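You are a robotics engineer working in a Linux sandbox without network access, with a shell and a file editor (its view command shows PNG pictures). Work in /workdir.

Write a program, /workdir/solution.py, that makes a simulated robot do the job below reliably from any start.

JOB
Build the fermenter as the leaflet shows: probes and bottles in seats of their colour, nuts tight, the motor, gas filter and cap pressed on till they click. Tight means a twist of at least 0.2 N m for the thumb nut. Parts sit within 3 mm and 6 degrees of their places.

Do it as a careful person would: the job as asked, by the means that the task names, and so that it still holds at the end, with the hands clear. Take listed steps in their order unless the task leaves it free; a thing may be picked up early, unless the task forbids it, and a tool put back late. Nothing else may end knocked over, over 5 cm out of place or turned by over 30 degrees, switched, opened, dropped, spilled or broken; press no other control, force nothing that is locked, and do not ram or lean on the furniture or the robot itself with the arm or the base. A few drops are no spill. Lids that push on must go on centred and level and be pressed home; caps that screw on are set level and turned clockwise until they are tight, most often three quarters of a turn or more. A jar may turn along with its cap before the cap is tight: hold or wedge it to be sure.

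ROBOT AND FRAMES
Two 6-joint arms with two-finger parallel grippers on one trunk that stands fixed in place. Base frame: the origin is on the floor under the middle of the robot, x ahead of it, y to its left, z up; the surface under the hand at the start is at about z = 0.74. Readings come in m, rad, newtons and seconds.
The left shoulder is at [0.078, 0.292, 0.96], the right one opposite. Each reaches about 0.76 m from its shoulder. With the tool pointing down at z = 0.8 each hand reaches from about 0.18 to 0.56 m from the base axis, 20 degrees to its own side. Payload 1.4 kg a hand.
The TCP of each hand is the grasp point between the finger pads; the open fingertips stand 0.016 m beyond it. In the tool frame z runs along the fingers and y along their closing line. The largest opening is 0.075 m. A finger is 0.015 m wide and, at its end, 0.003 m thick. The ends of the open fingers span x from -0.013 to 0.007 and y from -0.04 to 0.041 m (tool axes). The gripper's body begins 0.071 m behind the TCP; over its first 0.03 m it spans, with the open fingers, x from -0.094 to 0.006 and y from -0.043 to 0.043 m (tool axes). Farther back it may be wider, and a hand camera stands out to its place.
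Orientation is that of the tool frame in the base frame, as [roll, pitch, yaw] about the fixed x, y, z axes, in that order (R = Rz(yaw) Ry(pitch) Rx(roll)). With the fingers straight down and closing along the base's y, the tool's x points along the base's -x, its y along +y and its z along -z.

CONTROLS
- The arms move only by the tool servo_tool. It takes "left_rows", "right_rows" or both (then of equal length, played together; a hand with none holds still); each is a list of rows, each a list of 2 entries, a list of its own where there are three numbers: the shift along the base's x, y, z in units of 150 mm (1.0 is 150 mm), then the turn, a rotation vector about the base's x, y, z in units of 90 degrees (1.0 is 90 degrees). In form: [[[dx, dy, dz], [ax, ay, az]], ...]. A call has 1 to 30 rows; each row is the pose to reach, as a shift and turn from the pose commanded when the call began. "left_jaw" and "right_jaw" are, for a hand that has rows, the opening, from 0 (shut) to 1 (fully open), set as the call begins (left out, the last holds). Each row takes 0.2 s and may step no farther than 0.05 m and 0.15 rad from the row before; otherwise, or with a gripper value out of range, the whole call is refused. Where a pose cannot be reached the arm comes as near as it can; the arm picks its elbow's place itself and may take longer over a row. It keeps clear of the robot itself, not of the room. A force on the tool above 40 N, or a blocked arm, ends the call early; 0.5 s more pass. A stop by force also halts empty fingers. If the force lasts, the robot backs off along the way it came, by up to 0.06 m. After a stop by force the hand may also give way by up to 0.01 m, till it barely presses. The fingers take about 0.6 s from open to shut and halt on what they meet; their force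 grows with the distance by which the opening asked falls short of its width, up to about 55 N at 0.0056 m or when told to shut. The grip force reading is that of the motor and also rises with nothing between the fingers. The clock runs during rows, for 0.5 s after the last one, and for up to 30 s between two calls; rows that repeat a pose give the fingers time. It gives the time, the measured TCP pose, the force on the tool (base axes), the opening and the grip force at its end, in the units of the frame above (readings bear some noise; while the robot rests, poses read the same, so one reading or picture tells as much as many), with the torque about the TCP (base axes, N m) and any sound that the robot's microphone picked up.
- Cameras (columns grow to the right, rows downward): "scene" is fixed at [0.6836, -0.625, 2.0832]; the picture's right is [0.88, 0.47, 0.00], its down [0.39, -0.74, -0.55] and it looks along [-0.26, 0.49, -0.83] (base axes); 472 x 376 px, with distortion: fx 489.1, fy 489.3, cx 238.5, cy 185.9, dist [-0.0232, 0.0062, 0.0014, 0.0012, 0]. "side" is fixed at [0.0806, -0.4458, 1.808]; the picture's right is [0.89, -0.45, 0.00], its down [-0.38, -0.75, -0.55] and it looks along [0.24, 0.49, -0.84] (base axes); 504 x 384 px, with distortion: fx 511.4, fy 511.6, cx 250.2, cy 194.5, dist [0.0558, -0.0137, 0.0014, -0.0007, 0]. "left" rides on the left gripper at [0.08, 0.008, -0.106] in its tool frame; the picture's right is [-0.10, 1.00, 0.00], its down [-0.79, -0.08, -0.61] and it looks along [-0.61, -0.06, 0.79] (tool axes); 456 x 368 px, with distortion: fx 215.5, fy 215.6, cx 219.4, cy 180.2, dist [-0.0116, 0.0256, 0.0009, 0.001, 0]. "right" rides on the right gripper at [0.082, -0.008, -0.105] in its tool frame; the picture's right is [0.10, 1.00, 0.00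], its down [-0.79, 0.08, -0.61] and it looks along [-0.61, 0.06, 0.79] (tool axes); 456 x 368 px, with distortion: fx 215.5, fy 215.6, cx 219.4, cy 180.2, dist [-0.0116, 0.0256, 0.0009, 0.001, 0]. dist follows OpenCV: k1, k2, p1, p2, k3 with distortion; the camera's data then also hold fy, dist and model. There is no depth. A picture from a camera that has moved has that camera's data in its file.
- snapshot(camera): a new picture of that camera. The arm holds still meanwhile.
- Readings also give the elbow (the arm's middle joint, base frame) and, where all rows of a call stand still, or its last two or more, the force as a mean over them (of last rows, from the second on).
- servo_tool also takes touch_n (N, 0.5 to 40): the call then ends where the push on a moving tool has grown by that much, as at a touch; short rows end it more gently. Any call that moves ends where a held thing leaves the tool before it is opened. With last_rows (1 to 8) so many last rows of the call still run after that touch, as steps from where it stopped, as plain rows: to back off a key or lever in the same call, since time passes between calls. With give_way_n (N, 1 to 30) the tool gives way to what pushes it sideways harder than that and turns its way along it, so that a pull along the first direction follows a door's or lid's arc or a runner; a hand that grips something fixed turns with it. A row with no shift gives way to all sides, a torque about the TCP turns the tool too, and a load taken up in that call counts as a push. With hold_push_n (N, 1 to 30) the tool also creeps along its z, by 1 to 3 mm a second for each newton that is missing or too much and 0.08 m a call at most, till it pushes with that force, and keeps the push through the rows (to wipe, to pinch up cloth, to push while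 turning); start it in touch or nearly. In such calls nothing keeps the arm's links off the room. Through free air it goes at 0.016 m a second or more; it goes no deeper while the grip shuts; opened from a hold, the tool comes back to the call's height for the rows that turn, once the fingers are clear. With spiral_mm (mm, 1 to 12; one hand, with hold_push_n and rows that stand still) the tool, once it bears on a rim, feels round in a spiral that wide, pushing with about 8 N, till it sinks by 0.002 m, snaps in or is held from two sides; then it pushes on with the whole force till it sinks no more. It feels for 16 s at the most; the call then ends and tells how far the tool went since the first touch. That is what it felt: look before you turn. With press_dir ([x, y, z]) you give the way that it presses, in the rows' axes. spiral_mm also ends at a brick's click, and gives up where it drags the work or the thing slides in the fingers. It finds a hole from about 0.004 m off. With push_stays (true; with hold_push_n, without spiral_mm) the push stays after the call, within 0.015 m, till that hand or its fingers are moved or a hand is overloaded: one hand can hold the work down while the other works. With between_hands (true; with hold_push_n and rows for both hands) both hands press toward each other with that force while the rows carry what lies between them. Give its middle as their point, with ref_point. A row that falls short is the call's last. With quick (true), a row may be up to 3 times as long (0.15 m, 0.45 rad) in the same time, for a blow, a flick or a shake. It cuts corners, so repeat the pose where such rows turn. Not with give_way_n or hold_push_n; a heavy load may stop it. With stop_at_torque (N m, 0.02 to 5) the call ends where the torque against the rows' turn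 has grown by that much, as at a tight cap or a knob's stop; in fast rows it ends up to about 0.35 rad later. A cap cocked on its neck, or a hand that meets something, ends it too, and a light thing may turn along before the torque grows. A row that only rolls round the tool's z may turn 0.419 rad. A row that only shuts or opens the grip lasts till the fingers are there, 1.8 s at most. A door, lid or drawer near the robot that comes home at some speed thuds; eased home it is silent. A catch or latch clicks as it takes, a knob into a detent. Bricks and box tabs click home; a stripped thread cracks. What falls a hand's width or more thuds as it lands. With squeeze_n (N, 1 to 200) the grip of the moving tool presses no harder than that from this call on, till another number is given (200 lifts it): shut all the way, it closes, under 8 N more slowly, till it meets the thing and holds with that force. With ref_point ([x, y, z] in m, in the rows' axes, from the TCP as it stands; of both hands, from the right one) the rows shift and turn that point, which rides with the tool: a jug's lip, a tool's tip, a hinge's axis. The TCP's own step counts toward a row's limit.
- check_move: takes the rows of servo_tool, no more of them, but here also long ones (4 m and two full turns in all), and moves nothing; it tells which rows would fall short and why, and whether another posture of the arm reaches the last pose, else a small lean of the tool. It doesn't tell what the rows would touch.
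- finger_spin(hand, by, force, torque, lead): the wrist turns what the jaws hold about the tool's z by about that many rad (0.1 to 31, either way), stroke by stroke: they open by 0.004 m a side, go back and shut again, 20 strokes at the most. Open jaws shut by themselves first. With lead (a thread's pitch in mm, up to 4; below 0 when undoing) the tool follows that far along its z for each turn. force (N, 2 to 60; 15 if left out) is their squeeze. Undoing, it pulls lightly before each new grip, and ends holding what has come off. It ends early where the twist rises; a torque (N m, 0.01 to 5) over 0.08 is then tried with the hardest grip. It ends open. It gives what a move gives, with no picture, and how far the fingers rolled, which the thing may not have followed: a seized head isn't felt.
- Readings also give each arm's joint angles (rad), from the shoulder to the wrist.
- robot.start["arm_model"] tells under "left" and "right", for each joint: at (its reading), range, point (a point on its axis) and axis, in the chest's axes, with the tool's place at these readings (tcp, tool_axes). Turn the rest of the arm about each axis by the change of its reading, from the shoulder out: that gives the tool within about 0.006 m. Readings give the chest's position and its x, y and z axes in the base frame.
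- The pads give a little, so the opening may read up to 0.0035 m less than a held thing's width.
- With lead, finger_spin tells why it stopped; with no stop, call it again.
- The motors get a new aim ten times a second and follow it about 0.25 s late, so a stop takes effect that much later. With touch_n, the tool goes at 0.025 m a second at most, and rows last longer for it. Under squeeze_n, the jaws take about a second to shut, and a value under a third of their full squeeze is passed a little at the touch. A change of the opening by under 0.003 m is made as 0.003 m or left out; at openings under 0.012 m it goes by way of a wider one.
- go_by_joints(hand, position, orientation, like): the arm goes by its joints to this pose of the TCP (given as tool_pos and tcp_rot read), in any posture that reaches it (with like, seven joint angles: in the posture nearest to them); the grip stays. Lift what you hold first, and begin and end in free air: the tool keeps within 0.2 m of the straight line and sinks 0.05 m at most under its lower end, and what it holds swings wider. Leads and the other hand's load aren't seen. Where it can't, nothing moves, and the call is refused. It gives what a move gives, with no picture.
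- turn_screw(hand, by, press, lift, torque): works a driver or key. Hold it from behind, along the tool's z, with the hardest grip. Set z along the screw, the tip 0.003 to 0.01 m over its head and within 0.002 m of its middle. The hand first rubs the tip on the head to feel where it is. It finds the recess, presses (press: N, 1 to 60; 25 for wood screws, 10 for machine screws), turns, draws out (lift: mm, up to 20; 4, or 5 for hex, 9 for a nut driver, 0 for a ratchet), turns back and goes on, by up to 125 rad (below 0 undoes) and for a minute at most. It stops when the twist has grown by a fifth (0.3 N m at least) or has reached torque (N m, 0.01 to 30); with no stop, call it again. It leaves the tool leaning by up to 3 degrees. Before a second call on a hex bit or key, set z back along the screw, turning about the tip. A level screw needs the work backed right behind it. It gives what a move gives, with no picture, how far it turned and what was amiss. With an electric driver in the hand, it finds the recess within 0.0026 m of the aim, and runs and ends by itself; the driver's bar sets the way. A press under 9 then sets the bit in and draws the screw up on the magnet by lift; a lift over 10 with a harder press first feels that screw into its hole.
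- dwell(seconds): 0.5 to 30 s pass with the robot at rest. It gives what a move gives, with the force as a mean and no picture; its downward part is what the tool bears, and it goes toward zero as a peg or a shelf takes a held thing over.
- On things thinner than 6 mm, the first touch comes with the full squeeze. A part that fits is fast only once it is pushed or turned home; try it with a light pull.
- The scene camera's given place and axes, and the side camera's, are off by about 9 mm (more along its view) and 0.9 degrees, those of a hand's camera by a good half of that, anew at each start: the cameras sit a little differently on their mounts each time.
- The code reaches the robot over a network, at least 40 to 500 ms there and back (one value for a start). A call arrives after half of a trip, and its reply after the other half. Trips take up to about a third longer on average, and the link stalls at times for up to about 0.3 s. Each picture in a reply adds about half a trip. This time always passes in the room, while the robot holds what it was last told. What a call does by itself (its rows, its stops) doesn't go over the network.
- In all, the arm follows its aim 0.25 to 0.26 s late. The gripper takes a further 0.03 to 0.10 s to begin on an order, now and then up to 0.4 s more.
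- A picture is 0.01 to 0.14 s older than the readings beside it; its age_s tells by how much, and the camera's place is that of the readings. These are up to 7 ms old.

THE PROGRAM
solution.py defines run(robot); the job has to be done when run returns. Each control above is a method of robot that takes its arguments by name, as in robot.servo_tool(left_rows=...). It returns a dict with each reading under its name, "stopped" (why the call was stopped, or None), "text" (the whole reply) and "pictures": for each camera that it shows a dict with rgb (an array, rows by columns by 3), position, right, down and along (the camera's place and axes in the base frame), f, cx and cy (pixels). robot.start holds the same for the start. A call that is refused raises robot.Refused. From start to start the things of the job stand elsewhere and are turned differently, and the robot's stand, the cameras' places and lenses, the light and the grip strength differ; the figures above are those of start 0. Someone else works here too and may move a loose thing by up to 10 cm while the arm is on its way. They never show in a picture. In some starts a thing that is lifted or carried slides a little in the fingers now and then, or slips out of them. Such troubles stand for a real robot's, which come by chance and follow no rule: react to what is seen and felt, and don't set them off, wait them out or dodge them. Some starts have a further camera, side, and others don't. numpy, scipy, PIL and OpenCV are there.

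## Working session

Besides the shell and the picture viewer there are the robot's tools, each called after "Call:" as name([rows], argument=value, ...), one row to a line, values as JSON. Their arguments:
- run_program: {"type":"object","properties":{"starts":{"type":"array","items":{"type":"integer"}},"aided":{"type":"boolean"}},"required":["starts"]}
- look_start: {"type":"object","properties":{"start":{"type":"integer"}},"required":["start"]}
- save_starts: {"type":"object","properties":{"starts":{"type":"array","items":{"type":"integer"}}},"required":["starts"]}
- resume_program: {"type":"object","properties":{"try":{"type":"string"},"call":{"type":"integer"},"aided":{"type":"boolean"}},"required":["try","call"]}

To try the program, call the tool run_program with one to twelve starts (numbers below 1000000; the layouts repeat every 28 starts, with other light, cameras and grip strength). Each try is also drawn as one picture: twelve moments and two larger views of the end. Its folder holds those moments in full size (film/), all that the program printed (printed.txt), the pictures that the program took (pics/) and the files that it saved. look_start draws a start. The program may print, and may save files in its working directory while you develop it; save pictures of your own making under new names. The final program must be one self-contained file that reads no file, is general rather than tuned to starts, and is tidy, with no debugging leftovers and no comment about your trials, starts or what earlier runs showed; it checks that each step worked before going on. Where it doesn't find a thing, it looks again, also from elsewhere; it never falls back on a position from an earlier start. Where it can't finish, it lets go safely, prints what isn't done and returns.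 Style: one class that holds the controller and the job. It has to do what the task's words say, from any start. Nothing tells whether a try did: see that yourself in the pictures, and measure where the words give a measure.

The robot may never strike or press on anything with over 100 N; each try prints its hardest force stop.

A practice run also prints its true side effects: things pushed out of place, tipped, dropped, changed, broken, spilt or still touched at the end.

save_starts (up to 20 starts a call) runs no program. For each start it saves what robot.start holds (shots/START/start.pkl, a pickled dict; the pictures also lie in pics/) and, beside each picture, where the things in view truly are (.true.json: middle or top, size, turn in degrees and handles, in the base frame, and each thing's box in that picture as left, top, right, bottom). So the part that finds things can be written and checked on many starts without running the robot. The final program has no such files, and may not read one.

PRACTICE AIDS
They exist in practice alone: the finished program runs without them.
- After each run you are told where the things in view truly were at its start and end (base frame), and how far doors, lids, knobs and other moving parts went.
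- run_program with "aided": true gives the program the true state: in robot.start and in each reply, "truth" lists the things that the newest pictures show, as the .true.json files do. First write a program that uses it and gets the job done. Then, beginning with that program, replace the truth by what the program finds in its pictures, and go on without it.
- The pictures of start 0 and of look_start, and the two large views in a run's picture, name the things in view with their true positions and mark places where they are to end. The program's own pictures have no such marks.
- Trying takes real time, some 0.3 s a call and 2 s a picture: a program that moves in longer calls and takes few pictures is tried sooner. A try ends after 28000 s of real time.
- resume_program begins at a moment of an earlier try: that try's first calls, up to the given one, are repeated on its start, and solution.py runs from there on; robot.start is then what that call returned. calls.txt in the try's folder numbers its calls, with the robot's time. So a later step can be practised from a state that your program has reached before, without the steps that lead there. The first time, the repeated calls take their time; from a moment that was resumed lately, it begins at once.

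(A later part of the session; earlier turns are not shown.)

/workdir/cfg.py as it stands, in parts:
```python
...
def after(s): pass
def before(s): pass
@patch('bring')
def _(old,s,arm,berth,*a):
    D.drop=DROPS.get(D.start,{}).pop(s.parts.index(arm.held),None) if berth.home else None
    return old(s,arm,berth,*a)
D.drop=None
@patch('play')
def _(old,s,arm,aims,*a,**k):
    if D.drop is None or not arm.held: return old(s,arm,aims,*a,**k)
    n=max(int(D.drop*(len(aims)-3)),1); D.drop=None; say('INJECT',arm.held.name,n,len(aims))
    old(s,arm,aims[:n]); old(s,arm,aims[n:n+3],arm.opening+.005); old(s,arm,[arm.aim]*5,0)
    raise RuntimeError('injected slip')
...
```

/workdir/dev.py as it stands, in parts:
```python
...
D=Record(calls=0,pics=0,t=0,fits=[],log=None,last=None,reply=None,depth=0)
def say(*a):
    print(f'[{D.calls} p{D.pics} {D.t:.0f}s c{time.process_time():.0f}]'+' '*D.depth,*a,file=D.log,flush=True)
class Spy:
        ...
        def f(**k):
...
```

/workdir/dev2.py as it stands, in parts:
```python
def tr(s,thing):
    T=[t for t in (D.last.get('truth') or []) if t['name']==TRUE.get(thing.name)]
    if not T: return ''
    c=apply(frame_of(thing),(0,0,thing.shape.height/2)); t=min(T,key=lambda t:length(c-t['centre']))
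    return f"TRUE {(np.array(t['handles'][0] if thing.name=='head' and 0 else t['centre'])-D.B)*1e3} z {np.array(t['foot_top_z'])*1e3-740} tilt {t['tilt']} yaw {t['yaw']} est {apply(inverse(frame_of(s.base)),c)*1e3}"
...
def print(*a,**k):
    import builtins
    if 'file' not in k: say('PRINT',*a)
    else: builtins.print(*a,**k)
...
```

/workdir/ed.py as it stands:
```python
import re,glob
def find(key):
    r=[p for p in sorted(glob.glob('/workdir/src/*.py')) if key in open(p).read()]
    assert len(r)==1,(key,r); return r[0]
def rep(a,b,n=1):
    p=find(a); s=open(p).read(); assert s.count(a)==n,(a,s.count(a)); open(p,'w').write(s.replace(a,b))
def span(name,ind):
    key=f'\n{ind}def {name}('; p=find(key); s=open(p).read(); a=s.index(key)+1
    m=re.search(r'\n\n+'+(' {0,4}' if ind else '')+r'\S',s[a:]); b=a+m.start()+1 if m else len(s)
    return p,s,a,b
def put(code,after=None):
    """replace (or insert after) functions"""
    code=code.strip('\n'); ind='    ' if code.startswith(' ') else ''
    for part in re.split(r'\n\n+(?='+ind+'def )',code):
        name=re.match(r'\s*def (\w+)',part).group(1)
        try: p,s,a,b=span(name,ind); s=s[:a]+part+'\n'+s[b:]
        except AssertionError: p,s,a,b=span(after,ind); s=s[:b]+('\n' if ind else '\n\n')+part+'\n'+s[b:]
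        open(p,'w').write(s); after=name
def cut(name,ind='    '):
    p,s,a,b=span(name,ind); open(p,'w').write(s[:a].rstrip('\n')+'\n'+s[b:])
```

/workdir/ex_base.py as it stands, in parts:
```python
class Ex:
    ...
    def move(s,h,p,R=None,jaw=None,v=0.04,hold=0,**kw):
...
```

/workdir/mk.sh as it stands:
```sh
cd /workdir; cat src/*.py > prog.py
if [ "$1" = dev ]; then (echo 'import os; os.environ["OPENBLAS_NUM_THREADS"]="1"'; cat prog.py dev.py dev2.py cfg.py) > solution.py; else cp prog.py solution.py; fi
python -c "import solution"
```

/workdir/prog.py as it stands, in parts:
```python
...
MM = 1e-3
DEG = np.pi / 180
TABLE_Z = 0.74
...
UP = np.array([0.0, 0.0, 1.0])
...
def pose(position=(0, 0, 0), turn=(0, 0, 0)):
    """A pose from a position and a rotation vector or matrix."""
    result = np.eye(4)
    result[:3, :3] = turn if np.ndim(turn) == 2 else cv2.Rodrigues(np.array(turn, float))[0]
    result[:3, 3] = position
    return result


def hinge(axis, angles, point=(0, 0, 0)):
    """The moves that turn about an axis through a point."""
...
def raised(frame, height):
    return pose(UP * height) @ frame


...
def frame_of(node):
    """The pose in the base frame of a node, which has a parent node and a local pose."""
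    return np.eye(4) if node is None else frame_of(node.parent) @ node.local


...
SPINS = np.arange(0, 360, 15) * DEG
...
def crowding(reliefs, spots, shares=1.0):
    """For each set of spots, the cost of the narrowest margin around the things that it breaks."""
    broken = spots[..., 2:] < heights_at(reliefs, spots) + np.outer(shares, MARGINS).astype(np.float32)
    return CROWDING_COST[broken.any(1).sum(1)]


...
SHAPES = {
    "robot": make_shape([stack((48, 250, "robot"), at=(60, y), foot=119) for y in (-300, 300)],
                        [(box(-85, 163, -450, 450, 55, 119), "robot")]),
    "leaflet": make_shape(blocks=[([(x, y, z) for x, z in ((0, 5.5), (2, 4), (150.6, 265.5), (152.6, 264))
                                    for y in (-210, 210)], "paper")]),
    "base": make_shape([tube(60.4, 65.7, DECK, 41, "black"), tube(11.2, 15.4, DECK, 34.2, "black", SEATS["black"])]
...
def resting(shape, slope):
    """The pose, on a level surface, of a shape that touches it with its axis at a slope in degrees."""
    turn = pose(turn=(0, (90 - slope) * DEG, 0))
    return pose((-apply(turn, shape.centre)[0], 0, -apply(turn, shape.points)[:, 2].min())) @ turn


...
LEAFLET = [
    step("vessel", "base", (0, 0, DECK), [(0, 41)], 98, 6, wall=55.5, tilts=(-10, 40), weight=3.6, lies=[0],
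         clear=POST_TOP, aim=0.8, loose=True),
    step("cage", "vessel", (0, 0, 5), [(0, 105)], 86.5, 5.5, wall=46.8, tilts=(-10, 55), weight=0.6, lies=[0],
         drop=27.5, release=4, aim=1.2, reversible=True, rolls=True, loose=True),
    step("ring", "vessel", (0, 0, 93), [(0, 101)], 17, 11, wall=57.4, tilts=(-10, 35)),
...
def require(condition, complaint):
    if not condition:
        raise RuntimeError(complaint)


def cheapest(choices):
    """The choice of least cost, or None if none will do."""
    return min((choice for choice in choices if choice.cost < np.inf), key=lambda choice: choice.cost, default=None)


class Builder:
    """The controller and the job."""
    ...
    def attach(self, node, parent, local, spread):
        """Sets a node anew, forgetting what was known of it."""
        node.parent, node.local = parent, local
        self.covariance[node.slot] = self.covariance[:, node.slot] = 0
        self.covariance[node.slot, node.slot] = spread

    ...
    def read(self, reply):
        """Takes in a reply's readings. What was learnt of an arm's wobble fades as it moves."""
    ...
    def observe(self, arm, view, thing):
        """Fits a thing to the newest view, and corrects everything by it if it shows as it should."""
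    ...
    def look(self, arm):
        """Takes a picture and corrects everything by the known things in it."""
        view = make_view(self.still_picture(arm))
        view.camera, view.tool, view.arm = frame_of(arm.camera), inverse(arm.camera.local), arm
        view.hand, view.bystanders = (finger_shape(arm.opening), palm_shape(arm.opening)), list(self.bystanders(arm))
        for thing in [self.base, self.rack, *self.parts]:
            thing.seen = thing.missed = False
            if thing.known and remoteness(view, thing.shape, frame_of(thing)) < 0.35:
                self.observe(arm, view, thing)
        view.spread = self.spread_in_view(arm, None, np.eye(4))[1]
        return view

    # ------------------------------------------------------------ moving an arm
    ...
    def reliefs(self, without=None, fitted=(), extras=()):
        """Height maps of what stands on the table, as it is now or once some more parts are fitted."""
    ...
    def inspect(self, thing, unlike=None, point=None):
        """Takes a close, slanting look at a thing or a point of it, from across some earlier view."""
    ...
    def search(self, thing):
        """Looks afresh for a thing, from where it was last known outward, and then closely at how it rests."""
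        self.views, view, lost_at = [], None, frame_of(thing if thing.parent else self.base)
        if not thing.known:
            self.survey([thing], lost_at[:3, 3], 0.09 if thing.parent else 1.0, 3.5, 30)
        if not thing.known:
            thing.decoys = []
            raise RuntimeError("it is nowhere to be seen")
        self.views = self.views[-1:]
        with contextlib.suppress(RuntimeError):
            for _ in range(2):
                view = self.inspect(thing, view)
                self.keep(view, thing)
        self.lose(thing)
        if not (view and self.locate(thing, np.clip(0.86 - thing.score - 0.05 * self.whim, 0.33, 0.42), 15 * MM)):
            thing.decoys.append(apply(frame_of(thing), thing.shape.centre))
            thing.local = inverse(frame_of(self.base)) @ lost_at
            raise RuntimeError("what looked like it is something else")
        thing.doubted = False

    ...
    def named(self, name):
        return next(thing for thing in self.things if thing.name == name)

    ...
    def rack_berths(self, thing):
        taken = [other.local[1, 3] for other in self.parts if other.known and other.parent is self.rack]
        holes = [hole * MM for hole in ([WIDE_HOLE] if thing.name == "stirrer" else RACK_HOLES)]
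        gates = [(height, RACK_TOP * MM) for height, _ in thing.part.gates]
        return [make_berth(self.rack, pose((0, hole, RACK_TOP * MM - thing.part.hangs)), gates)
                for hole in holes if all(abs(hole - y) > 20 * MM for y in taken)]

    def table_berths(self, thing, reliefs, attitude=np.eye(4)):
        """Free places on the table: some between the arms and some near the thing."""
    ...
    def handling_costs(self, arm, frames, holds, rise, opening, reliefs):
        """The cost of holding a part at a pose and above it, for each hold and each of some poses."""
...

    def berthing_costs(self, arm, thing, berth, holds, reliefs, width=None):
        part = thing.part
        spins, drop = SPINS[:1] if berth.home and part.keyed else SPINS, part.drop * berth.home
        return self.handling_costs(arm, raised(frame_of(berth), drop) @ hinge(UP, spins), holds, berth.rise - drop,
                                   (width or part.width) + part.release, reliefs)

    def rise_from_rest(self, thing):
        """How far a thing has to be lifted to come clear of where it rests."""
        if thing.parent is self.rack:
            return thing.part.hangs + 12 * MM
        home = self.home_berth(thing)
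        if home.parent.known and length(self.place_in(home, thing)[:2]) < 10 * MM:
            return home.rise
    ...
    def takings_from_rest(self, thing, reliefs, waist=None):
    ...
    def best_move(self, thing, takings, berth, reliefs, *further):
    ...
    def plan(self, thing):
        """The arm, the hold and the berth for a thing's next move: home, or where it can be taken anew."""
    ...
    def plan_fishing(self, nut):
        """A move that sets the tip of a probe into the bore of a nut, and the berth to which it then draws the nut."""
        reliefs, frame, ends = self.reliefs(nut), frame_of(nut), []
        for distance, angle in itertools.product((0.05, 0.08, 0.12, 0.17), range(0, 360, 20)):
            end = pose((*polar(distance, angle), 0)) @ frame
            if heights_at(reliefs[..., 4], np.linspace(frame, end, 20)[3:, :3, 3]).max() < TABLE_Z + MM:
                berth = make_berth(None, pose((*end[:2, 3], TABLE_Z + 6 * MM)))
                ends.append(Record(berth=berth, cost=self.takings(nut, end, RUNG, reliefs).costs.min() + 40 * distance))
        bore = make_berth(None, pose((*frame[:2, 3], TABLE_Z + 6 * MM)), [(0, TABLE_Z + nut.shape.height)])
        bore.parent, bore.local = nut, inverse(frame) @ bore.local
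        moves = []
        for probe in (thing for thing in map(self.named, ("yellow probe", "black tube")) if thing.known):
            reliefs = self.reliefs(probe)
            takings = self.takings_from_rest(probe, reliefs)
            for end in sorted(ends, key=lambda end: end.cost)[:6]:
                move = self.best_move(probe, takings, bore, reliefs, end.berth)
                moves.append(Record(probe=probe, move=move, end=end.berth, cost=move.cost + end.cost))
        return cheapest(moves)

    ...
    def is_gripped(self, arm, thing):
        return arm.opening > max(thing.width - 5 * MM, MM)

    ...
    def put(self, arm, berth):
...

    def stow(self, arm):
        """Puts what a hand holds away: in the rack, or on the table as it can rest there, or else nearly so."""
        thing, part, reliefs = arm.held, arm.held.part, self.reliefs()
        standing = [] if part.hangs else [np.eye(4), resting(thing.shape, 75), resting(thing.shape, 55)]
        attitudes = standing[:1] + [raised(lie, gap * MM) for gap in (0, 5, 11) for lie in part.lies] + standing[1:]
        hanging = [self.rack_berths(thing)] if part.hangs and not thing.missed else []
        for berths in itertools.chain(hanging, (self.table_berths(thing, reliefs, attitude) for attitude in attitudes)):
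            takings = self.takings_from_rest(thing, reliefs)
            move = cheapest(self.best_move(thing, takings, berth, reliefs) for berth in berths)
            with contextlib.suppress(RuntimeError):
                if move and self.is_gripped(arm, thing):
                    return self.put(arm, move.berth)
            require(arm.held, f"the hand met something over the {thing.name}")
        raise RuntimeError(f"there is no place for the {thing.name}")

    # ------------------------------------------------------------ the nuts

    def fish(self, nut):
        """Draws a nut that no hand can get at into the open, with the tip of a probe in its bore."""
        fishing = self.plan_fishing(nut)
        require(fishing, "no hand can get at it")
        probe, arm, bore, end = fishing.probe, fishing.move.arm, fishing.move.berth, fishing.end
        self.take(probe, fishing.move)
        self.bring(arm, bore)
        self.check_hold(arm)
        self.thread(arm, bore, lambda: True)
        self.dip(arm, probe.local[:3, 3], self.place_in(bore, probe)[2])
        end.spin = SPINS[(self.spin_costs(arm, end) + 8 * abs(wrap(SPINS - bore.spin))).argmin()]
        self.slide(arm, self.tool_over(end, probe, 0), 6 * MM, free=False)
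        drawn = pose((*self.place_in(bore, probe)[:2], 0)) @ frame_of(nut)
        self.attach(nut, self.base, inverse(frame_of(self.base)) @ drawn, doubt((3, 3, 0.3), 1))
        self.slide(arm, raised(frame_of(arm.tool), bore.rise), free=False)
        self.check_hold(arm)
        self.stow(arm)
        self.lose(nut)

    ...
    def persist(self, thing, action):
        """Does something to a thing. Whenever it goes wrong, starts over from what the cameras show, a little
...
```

```bash
cd /workdir && cat src/e_parts.py
```

```text
# ---------------------------------------------------------------- the hand

FULL_OPENING = 75 * MM
PINCH = np.array([-2.5, 0, 4]) * MM
CROWDING_COST = np.array([0, 0.3, 1, 3, 8, 20, 500])
WOBBLE = doubt(0.5, 2)
RUNG = 30 * MM
RUNGS = np.array([pose(UP * RUNG)] + [pose((*polar(10 * MM, angle), RUNG)) for angle in range(0, 360, 60)])
DETOUR_COST = 7
CALLS_IN_STEP = 12
ATTEMPTS = 8
SPINS = np.arange(0, 360, 15) * DEG
TRIALS = np.array([polar(0.55 * np.sqrt(k), 137.5 * k) for k in (0, 0, 1, 0, *range(11))]) * MM
CROSS_CHECKED = 3, 9
TRUNK_MIDDLE, TRUNK_GUARD = (0, 0, 0.828), (0.169, 0.456, 0.036)
TRUNK_VEIL = make_shape(blocks=[(box(-85, 167, -454, 454, 55, 121), "void")])
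FLOOR_VEIL = make_shape(blocks=[(box(-400, -210, -1000, 1000, -1, 0), "unknown")])
CAMERA_BODY = np.array([(x, y, z) for x, y, z in np.mgrid[-14:15:7, -14:15:7, -28:1:7].reshape(3, -1).T
                        if y == -14 or z == 0 or abs(x) == y == 14]) * MM
SIGHT_LINE = np.linspace((70, 0, -88), (18, 0, -8), 9) * MM


def pointing(heading, tilt):
    """The attitude of a tool that leans from straight down toward a heading, its camera behind."""
    return hinge(UP, heading) @ hinge((0, 1, 0), np.pi - np.asarray(tilt))


def lifted(tools, height):
    """Tool poses higher up, in the plane of the fingers; close to the trunk, which overhangs the table, also
    farther out."""
    tools = raised(tools, height)
    tools[..., :2, 3] -= height * tools[..., 2:3, 1] * tools[..., :2, 1]
    tools[..., 0, 3] += np.clip(0.195 - tools[..., 0, 3], 0, 0.6 * height)
    return tools


def aside_and_above(tool, goal):
    """How far the fingers are beside their way down to a goal (x, y), and how far above it."""
    excess = apply(tool - goal, PINCH)[2]
    return np.r_[apply(tool - lifted(goal, max(excess, 0)), PINCH)[:2], excess]


def finger_shape(opening):
    tip = [(6, 0, 14.7), (6, 2.5, 14.7), (-3.3, 0, 16), (-3.3, 2, 16)]
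    middle = [(6, 0, -12), (6, 7.3, -12), (-11.2, 0, 9.9), (-11.2, 2.5, 9.9)]
    root = [(6, 0, -50.6), (6, 23.4, -50.6), (-58.8, 0, -60), (-58.8, 22, -60), (6, 0, -60), (6, 23, -60)]
    return make_shape(blocks=[(np.add(corners, (0, opening / MM / 2, 0)) * (1, side, 1), "robot")
                              for corners in (tip + middle, middle + root) for side in (-1, 1)])


def palm_shape(opening):
    inner, outer = opening / MM / 2 - 1, opening / MM / 2 + 25
    return make_shape(blocks=[(box(-94, 7, -48, 48, -100, -52), "void"), (box(-30, 7, inner, outer, -62, -44), "void"),
                              (box(-30, 7, -outer, -inner, -62, -44), "void")])


def finger_back(z):
    """Where the back of a finger is, in mm along the tool's x, at so many mm along its z."""
    return np.interp(z, (-44, -38, -25, -12, 0, 10, 16), (-94, -68, -43, -29, -18, -11, -3))


def hand_points(opening, camera):
    """Points on the fingers, palm, wrist and camera, each with the share of a margin that it
    should keep above what lies under it."""
    points = []
    for z in (16, 13, 10, 5, 0, -6, -12, -18, -25, -31, -38, -44, -56):
        back, thickness = finger_back(z), np.interp(z, (-50, -12, 16), (23.5, 7.3, 2.3))
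        xs = np.linspace(back, 6 if z < 16 else 2, int((6 - back) / 9) + 2)
        points += [(x, side * (opening / MM / 2 + y), z) for x in xs for y in (0, thickness) for side in (-1, 1)]
    points += itertools.product((-94, -60, -27, 6), (-46, -23, 0, 23, 46), (-54, -85))
    points += [(*np.add(polar(40, a), (-44, 0)), z) for a in range(0, 360, 45) for z in range(-120, -281, -32)]
    points += [(x, camera[1, 3] / MM * x / 80, -114) for x in range(10, 75, 8)]
    points = np.vstack([np.array(points) * MM, apply(camera, CAMERA_BODY)])
    return points, np.clip((5 * MM - points[:, 2]) / (50 * MM), 0, 1)


def sleeve(start, end, radius):
    """Points around a straight link."""
    around = hinge(unit(end - start), np.arange(8) * 45 * DEG)[:, :3, :3] @ unit(np.cross(end - start, UP)) * radius
    return np.vstack([spot + around for spot in np.linspace(start, end, int(length(end - start) / 0.03) + 2)])


def scatter(frames, points):
    """Many points in each of many frames."""
    return points @ frames[:, :3, :3].swapaxes(1, 2) + frames[:, None, :3, 3]


def crowding(reliefs, spots, shares=1.0):
    """For each set of spots, the cost of the narrowest margin around the things that it breaks."""
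    broken = spots[..., 2:] < heights_at(reliefs, spots) + np.outer(shares, MARGINS).astype(np.float32)
    return CROWDING_COST[broken.any(1).sum(1)]


# ---------------------------------------------------------------- the parts (mm, degrees, newtons)

POSTS = [polar(77.9, angle) for angle in (0, 110, -110)]
PORTS = {paint: polar(36, 72 * k) for k, paint in enumerate(("red", "green", "blue", "yellow", "black"))}
SEATS = {"orange": (55.3, 110), "blue": (55.3, -110), "black": (-65.8, -112.8)}
RACK_HOLES = 0, -45, -90, -135, -180
WIDE_HOLE, RACK_PLATE = 45, 20
DECK, RACK_TOP, HEAD_TOP, PORT_TOP, BOSS_TOP, POST_TOP = 14.3, 120.3, 10.8, 22, 30, 148.3
LEVELS = TABLE_Z + np.array([0, DECK, RACK_TOP, 134.6]) * MM


def bottle_shape(paint):
    return make_shape([stack((18, 52.5, "white"), ((18, 11.2), 60.5, "white"), (13.5, 76, paint))])


SHAPES = {
    "robot": make_shape([stack((48, 250, "robot"), at=(60, y), foot=119) for y in (-300, 300)],
                        [(box(-85, 163, -450, 450, 55, 119), "robot")]),
    "leaflet": make_shape(blocks=[([(x, y, z) for x, z in ((0, 5.5), (2, 4), (150.6, 265.5), (152.6, 264))
                                    for y in (-210, 210)], "paper")]),
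    "base": make_shape([tube(60.4, 65.7, DECK, 41, "black"), tube(11.2, 15.4, DECK, 34.2, "black", SEATS["black"])]
                       + [tube(18.5, 22.3, DECK, 34.1, paint, SEATS[paint]) for paint in ("orange", "blue")]
                       + [stack((3.9, POST_TOP, "steel"), at=post, foot=DECK) for post in POSTS],
                       [(box(-87.5, 97.3, -135.2, 134.6, 5.3, DECK), "white")]),
    "rack": make_shape([disc(14.6, RACK_TOP, "steel", (0, WIDE_HOLE))],
                       [(box(-24, 24, -206.8, 72.8, 100.3, RACK_TOP), "white"),
                        (box(-24, 24, -206.8, -201.6, 3.7, 100.3), "white"),
                        (box(-24, 24, 67.6, 72.8, 3.7, 100.3), "white"),
                        (box(-34, 34, -206.8, 72.8, 0, 3.7), "white")]),
    "vessel": make_shape([tube(53.6, 58.1, 96.9, 105, "glass")]),
    "cage": make_shape([tube(43.1, 49.6, 1.5, 2.5, "steel"), tube(43.1, 49.6, 86, 87.6, "steel")]),
    "ring": make_shape([(0, 0, [(59, 0, "red"), (62.8, 0, "red"), (62.8, 16, "red"), (51.9, 16, "red"),
                                (51.9, 10, "maroon"), (59, 10, "maroon"), (59, 0, "maroon")])]),
    "head": make_shape([tube(14.35, 18.85, HEAD_TOP, BOSS_TOP, "steel"), disc(14.35, HEAD_TOP, "void")]
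                       + [tube(5.4, 10.35, HEAD_TOP, PORT_TOP, paint, at) for paint, at in PORTS.items()]
                       + [disc(5.4, HEAD_TOP, "void", at) for at in PORTS.values()]
                       + [disc(4.8, HEAD_TOP, "hole", post) for post in POSTS],
                       [([(*np.add(at, polar(radius, angle)), z) for z in (0, HEAD_TOP)
                          for at, radius, step in [((0, 0), 63.9, 10)] + [(post, 13.2, 20) for post in POSTS]
                          for angle in range(0, 360, step)], "steel")]),
    "nut": make_shape([(0, 0, [(r, z, "gold") for r, z in ((4.7, 0), (8.5, 0), (8.5, 8.5), (13.2, 8.5), (13.2, 19),
                                                           (4.7, 19), (4.7, 0))])]),
    "stirrer": make_shape([stack((8.2, 8.6, "chrome"), (3, 96.5, "chrome"), (13.6, 112.4, "chrome"),
                                 (17.9, 134, "chrome"), (5.7, 144, "gold"))]),
    "yellow probe": make_shape([stack((2.4, 90.5, "steel"), (8.8, 120, "yellow"))]),
    "blue probe": make_shape([stack((4.9, 100.5, "steel"), (8.8, 131.6, "blue"), (4.7, 140, "gold"))]),
    "black tube": make_shape([stack((3, 108.4, "steel"), (8.8, 131.5, "black"), (2.6, 142, "steel"))]),
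    "green tube": make_shape([stack((4.6, 17, "steel"), (3, 106.4, "steel"), (8.8, 135.7, "green"),
                                    (2.8, 146, "steel"))]),
    "condenser": make_shape([stack((4.6, 24.3, "steel"), (8.8, 43.4, "red"), (11, 86.4, "steel"),
                                   ((11, 8.9), 89.4, "steel"), (5.9, 100, "steel"))]),
    "motor": make_shape([stack((16, 12.3, "steel"), (19.6, 51.3, "black"), ((19.6, 13.9), 56.8, "black"),
                               (7.9, 57, "steel"))]),
    "cap": make_shape([(0, 0, [(0, 12, "maroon"), (6.3, 12, "maroon"), (6.3, 0, "maroon"), (11.85, 0, "red"),
                               (11.85, 17.2, "red"), (0, 17.2, "red")])]),
    "filter": make_shape([(0, 0, [(0, 0, "white"), (7.8, 0, "white"), (7.8, 14, "white"), (13, 14, "white"),
                                  (13, 20.5, "white"), (11.1, 24.4, "white"), (7, 24.4, "green"),
                                  (2.1, 24.4, "white"), (2.1, 35, "white"), (0, 35, "white")])]),
    "acid bottle": bottle_shape("orange"),
    "alkali bottle": bottle_shape("blue"),
    "vial": make_shape([stack((10.9, 42, "beige"), ((10.9, 7.5), 48.7, "beige"), (9.3, 64, "black"))]),
}


def resting(shape, slope):
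    """The pose, on a level surface, of a shape that touches it with its axis at a slope in degrees."""
    turn = pose(turn=(0, (90 - slope) * DEG, 0))
    return pose((-apply(turn, shape.centre)[0], 0, -apply(turn, shape.points)[:, 2].min())) @ turn


def step(name, parent, seat, gates, pinch, width, wall=0, tilts=(-20, 50), weight=0.2, lies=(), hangs=0,
         foot=0, spare=18, release=7, clear=0, drop=0, aim=0.3, keyed=False, reversible=False, sways=False,
         rolls=False, loose=False, clicks=False, squeeze=40):
    """One step of the leaflet.

    seat: where the part's foot ends, in the frame of its parent.
    gates: the narrow places on the way there, as (height on the part, height on the parent).
    pinch, width, wall: the height, thickness and distance from the axis of what the fingers take.
    tilts: how far the hand may lean against the axis of the standing part.
    lies: the slopes of its axis at which it can rest, other than upright.
    hangs, foot: the height of the collar by which it hangs in the rack, and of a foot that can catch there.
    spare, release: how much wider than the part the fingers open to take it and to let it go.
    clear: a height on the parent that the part has to pass over.
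    drop: how far it slides by itself at the end, where the fingers can't follow.
    aim: how exactly it has to meet a gate.
    keyed, reversible: whether it fits one way round only, and whether it is the same upside down.
    sways, rolls: whether it is apt to sway about its foot as the fingers close, and to roll between them.
    loose, clicks: whether it has to be centred in a wide seat, and whether it has to click.
    squeeze: how hard the fingers hold it while it is carried.
    """
    return Record(name=name, parent=parent, seat=np.array(seat) * MM, gates=np.array(gates) * MM, pinch=pinch * MM,
                  width=width * MM, wall=wall * MM, tilts=tilts, weight=weight, hangs=hangs * MM, foot=foot * MM,
                  spare=spare * MM, release=release * MM, clear=clear * MM, drop=drop * MM, aim=aim * MM,
                  keyed=keyed, reversible=reversible, sways=sways, rolls=rolls, loose=loose, clicks=clicks,
                  squeeze=squeeze, lies=[resting(SHAPES[name], slope) for slope in lies])


def probe_step(name, paint, collar, pinch, slope, width=17.6, **others):
    return step(name, "head", (*PORTS[paint], PORT_TOP - collar), [(0, PORT_TOP)], pinch, width, tilts=(-20, 55),
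                hangs=collar, lies=[slope], **others)


LEAFLET = [
    step("vessel", "base", (0, 0, DECK), [(0, 41)], 98, 6, wall=55.5, tilts=(-10, 40), weight=3.6, lies=[0],
         clear=POST_TOP, aim=0.8, loose=True),
    step("cage", "vessel", (0, 0, 5), [(0, 105)], 86.5, 5.5, wall=46.8, tilts=(-10, 55), weight=0.6, lies=[0],
         drop=27.5, release=4, aim=1.2, reversible=True, rolls=True, loose=True),
    step("ring", "vessel", (0, 0, 93), [(0, 101)], 17, 11, wall=57.4, tilts=(-10, 35)),
    step("head", "base", (0, 0, 123.8), [(0, POST_TOP)], 30, 37.7, tilts=(0, 35), weight=3.3, spare=4.5, release=4.5,
         aim=0.5, keyed=True),
    *[step("nut", "base", (*post, 141.4), [(0, POST_TOP)], 18, 27, lies=[35, 0, -90], squeeze=10) for post in POSTS],
    step("stirrer", "head", (0, 0, BOSS_TOP - 112.4), [(0, BOSS_TOP), (96.5, BOSS_TOP)], 129, 36, weight=0.8,
         hangs=112.4, lies=[4], aim=0.4),
    probe_step("yellow probe", "yellow", 90.5, 115, 4),
    probe_step("green tube", "green", 106.4, 132, 2.3, foot=17),
    probe_step("black tube", "black", 108.4, 128, 3),
    probe_step("blue probe", "blue", 100.5, 128, 2.2),
    step("motor", "stirrer", (0, 0, 134), [(0, 144)], 42, 39.5, weight=1.0, clicks=True, lies=[0, -90]),
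    probe_step("condenser", "red", 24.3, 103, 0, width=11.8, spare=6.5, sways=True),
    step("cap", "condenser", (0, 0, 89.4), [(0, 100)], 16, 23.7, clicks=True, lies=[0, -90]),
    step("filter", "green tube", (0, 0, 135.7), [(0, 146)], 21, 26, clicks=True, lies=[22, 0, -42]),
    step("acid bottle", "base", (*SEATS["orange"], DECK), [(0, 34.1)], 74.5, 27, weight=0.5, lies=[0]),
    step("alkali bottle", "base", (*SEATS["blue"], DECK), [(0, 34.1)], 74.5, 27, weight=0.5, lies=[0]),
    step("vial", "base", (*SEATS["black"], DECK), [(0, 34.1)], 62, 19.5, lies=[0]),
]
SQUEEZE, LIGHT_PUSH, FIRM_PUSH = 40, 3.5, 29
SPREAD_IN_CAGE = 69 * MM
THREAD_PITCH, THREAD_LENGTH = 1.25 * MM, 7.6 * MM
TIGHT_TWIST, SLIPPING_TWIST = 0.4, 0.3
SEARCH_ORDER = ["base", "rack", "leaflet", "condenser", "yellow probe", "green tube", "blue probe", "black tube",
                "ring", "head", "vessel", "cage", "acid bottle", "alkali bottle", "motor", "stirrer", "vial", "filter",
                "cap", "nut"]


def grips(part, upright, waist=None):
    """The poses of the tool in a part's frame in which it can be held, and the drawback of each."""
    (least, most), upright = part.tilts if upright else (-60, 60), upright or part.wall > 0
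    tilts = range(least, most + 1, 5) if upright else range(-180, 180, 6)
    sides = (-part.wall, part.wall) if part.wall else (0,)
    headings = range(0, 360, 18) if part.keyed else (0,)
    pinch, width, endwise = waist or (part.pinch if upright else part.pinch - 3 * MM, part.width, False)
    choices = list(itertools.product(tilts, (0,) if upright else (0, 4, 8), sides, headings))
    tools = np.array([pose((0, side, pinch), (endwise * np.pi / 2, 0, 0)) @ pointing(heading * DEG, tilt * DEG)
                      @ pose(-PINCH - UP * shy * MM) for tilt, shy, side, heading in choices])
    drawbacks = np.array([min(((tilt - 8) / 18) ** 2, 5) + shy / 3 for tilt, shy, _, _ in choices])
    if waist:
        drawbacks += abs(pinch - 0.6 * SHAPES[part.name].height) / (10 * MM) + 40 * MM / width
    x, y, z = np.moveaxis(scatter(inverse(tools), SHAPES[part.name].points) / MM, -1, 0)
    fouled = (x < 7) & (x > finger_back(z) - 1) & (z < np.where(abs(y) > width / MM / 2 + 2.5, 17, -48))
    usable = upright | ~fouled.any(1)
    return tools[usable], drawbacks[usable]


def waists(shape):
    """Further ways to hold a turned shape once it has fallen, as (height, width, whether from end to end)."""
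    r0, z0, r1, z1 = shape.bands[:, 2:6].T
    for height in np.arange(7 * MM, shape.height - 3 * MM, max(shape.height / 10, 6 * MM)):
        yield height, 2 * np.maximum(r0, r1)[abs(z0 + z1 - 2 * height) < abs(z1 - z0) + 12 * MM].max(), False
    if shape.height < 2 * r0.max():
        yield shape.height / 2, shape.height, True


def make_berth(parent, local, gates=(), clear=0.0, home=False):
    """A place to put a part, with its gates as (height on the part, lift at which it is met)."""
    gates = [(height, level - height - local[2, 3]) for height, level in gates]
    rise = max(clear - local[2, 3], 10 * MM, *(entry for _, entry in gates)) + 13 * MM
    allowance = min([7 * MM] + [0.42 * entry for _, entry in gates])
    return Record(parent=parent, local=local, gates=gates, rise=rise, allowance=allowance, home=home, spin=0, felt=0)
```

```bash
cd /workdir && python - <<'E'
from ed import *
put('''
    def berthing_costs(self, arm, thing, berth, holds, reliefs, width=None):
        part = thing.part
        spins, drop = SPINS[:1] if berth.home and part.keyed else SPINS, part.drop * berth.home
        frames, opening = raised(frame_of(berth), drop) @ hinge(UP, spins), (width or part.width) + part.release
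        costs = self.handling_costs(arm, frames, holds, berth.rise - drop, opening, reliefs)
        if berth.watched:
            cameras = (raised(frames, berth.gates[0][1]) @ holds[:, None] @ arm.mount).reshape(-1, 4, 4)
            sights = np.linspace(cameras, raised(frame_of(berth), berth.gates[0][1]), 20, axis=1)[:, :-4, :3, 3]
            costs += np.minimum(crowding(reliefs, sights), 25).reshape(costs.shape)
        return costs
''')
rep('''    return Record(parent=parent, local=local, gates=gates, rise=rise, allowance=allowance, home=home, spin=0, felt=0)''',
'''    return Record(parent=parent, local=local, gates=gates, rise=rise, allowance=allowance, home=home, watched=watched,
                  spin=0, felt=0)''')
rep('''def make_berth(parent, local, gates=(), clear=0.0, home=False):
    """A place to put a part, with its gates as (height on the part, lift at which it is met)."""''',
'''def make_berth(parent, local, gates=(), clear=0.0, home=False, watched=False):
    """A place to put a part, with its gates as (height on the part, lift at which it is met). A watched one
    should not be hidden from the camera of the hand that comes to it."""''')
rep('''[(0, TABLE_Z + nut.shape.height)])''','''[(0, TABLE_Z + nut.shape.height)], watched=True)''')
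E
./mk.sh; cat > fi.py <<'E'
import os; os.environ["OPENBLAS_NUM_THREADS"]="1"
import sys,pickle,numpy as np,time
import prog as P
from prog import *
np.set_printoptions(precision=1,suppress=True,linewidth=200)
class U(pickle.Unpickler):
    def find_class(s,m,n):
        if n=='Refused': return RuntimeError
        return getattr(P,n) if 'solution' in m or m=='__main__' else super().find_class(m,n)
def load(f):
    s=Builder.__new__(Builder); s.__dict__.update(U(open(f,'rb')).load()[0])
    for t,p in zip(s.parts,LEAFLET): t.part=p
    for t in s.things: t.shape=SHAPES[t.name]
    return s
def att(T): z=T[:3,2]; return f'{T[:3,3]*1e3} tilt {np.arccos(-z[2])/DEG:.0f} hd {np.arctan2(-T[0,1],T[1,1])/DEG:.0f}'
if __name__=='__main__':
  s=load(sys.argv[1])
  for t in s.parts[:4]: s.attach(t,s.named(t.part.parent),pose(t.part.seat),0); t.placed=True
  for nut in s.parts[4:7]:
    print(frame_of(nut)[:3,3]*1e3,s.plan(nut).cost)
    if np.isfinite(s.plan(nut).cost): continue
    t0=time.time(); f=s.plan_fishing(nut); print(time.time()-t0)
    print(f.probe.name,f.move.arm.name,f.move.cost,f.cost,(frame_of(f.end)-frame_of(nut))[:2,3]*1e3,att(frame_of(f.probe)@f.move.hold))
    print(s.berthing_costs(f.move.arm,f.probe,f.move.berth,f.move.hold[None],s.reliefs(f.probe)))
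    f.move.berth.watched=False
    print(s.berthing_costs(f.move.arm,f.probe,f.move.berth,f.move.hold[None],s.reliefs(f.probe)))
    print(s.berthing_costs(f.move.arm,f.probe,f.end,f.move.hold[None],s.reliefs(f.probe)))
E
python fi.py runs/030_start142/stateA.pkl
```

```text
[277.7 -12.9 740. ] 1.5056803327506392
[ 361.6 -334.4  739.9] 2.3418894073285204
[ 607.7 -322.6  740. ] inf
2.6216514110565186
yellow probe right 10.040465743957194 15.283425248044239 [ 25.  -43.3] [ 530.2 -195.   887.1] tilt 30 hd 15
[[28.1 26.6  inf  inf  inf  inf  inf  inf  inf  inf  inf  inf  inf  inf  inf  inf  inf  inf  inf  7.  28.9 30.8 26.2 28.5]]
[[3.1 1.6 inf inf inf inf inf inf inf inf inf inf inf inf inf inf inf inf inf 4.  3.9 5.8 1.2 3.5]]
[[0.6 3.2 inf inf inf inf inf inf inf inf inf inf inf inf inf inf inf inf inf inf inf 3.5 5.5 0.6]]
```

```bash
cd /workdir && python - <<'E'
from ed import *
put('''
    def stow(self, arm):
        """Puts what a hand holds away: in the rack, or on the table as it can rest there, or else nearly so."""
        thing, part, reliefs = arm.held, arm.held.part, self.reliefs()
        standing = [] if part.hangs else [np.eye(4), resting(thing.shape, 75), resting(thing.shape, 55)]
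        attitudes = standing[:1] + [raised(lie, gap * MM) for gap in (0, 5, 11) for lie in part.lies] + standing[1:]
        hanging = [self.rack_berths(thing)] if part.hangs else []
        resting_places = (self.table_berths(thing, reliefs, attitude) for attitude in attitudes)
        for berths in itertools.chain([] if thing.missed else hanging, resting_places, hanging):
            takings = self.takings_from_rest(thing, reliefs)
            move = cheapest(self.best_move(thing, takings, berth, reliefs) for berth in berths)
            with contextlib.suppress(RuntimeError):
                if move and self.is_gripped(arm, thing):
                    return self.put(arm, move.berth)
            require(arm.held, f"the hand met something over the {thing.name}")
        raise RuntimeError(f"there is no place for the {thing.name}")
''')
rep('''                self.observe(arm, view, thing)

    def look_across''','''                self.observe(arm, view, thing)
            thing.missed = False

    def look_across''')
rep('''        fishing = self.plan_fishing(nut)
''','''        with contextlib.suppress(RuntimeError):
            self.inspect(nut, self.inspect(nut))
        nut.doubted = nut.missed
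        require(not nut.missed, "it is not where it was")
        fishing = self.plan_fishing(nut)
''')
E
cat old/cfg_rim.py | head -30
cp cfg.py old/cfg_std_backup.py
python - <<'E'
s=open('/workdir/old/cfg_std.py').read()
s=s.replace("def before(s): pass","""def before(s):
    nuts=sorted(s.parts[4:7],key=lambda n:-frame_of(n)[0,3])
    for nut in nuts[:2]:
        D.t0=D.t
        say('PRINT nut',frame_of(nut)[:3,3]*1e3,s.takings_from_rest(nut,s.reliefs(nut)).cost)
        def go(nut):
            if nut.doubted or not nut.known: s.search(nut)
            s.fish(nut); s.search(nut); say('PRINT fished',frame_of(nut)[:3,3]*1e3,tr(s,nut),s.takings_from_rest(nut,s.reliefs(nut)).cost)
        s.persist(nut,go)
        break
    return True""")
open('/workdir/cfg.py','w').write(s)
E
./mk.sh dev
```

```text
STOP=19; TMAX=3800
DROPS={}
def after(s): pass
def before(s): pass
@patch('bring')
def _(old,s,arm,berth,*a):
    D.drop=DROPS.get(D.start,{}).pop(s.parts.index(arm.held),None) if berth.home else None
    return old(s,arm,berth,*a)
D.drop=None
@patch('play')
def _(old,s,arm,aims,*a,**k):
    if D.drop is None or not arm.held: return old(s,arm,aims,*a,**k)
    n=max(int(D.drop*(len(aims)-3)),1); D.drop=None; say('INJECT',arm.held.name,n,len(aims))
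    old(s,arm,aims[:n]); old(s,arm,aims[n:n+3],arm.opening+.005); old(s,arm,[arm.aim]*5,0)
    raise RuntimeError('injected slip')
@patch('look_across')
def _(old,s,arm,*a):
    t=arm.held; say('PRINT across',t.name); say('ACROSS before',inb(s,t),tr(s,t)); old(s,arm,*a); say('ACROSS after',inb(s,t),tr(s,t))
def stage(s,t,berths,ws):
    R=s.reliefs(t); ms=[]
    for w in ws:
        k=s.takings_from_rest(t,R,w); ms+=[s.best_move(t,k,b,R) for b in berths]
    ms=[m for m in ms if m.cost<45]; require(ms,'no staging'); m=min(ms[:4],key=lambda m:m.cost)
    s.carry(t,m); s.search(t)
def before(s):
    for n,t in enumerate(s.parts[4:6]):
        try:
            say('==== STAGING',n)
            stage(s,t,s.table_berths(t,s.reliefs(t),t.part.lies[0]),[None])
            stage(s,t,s.table_berths(t,s.reliefs(t),t.part.lies[1]),[None])
```

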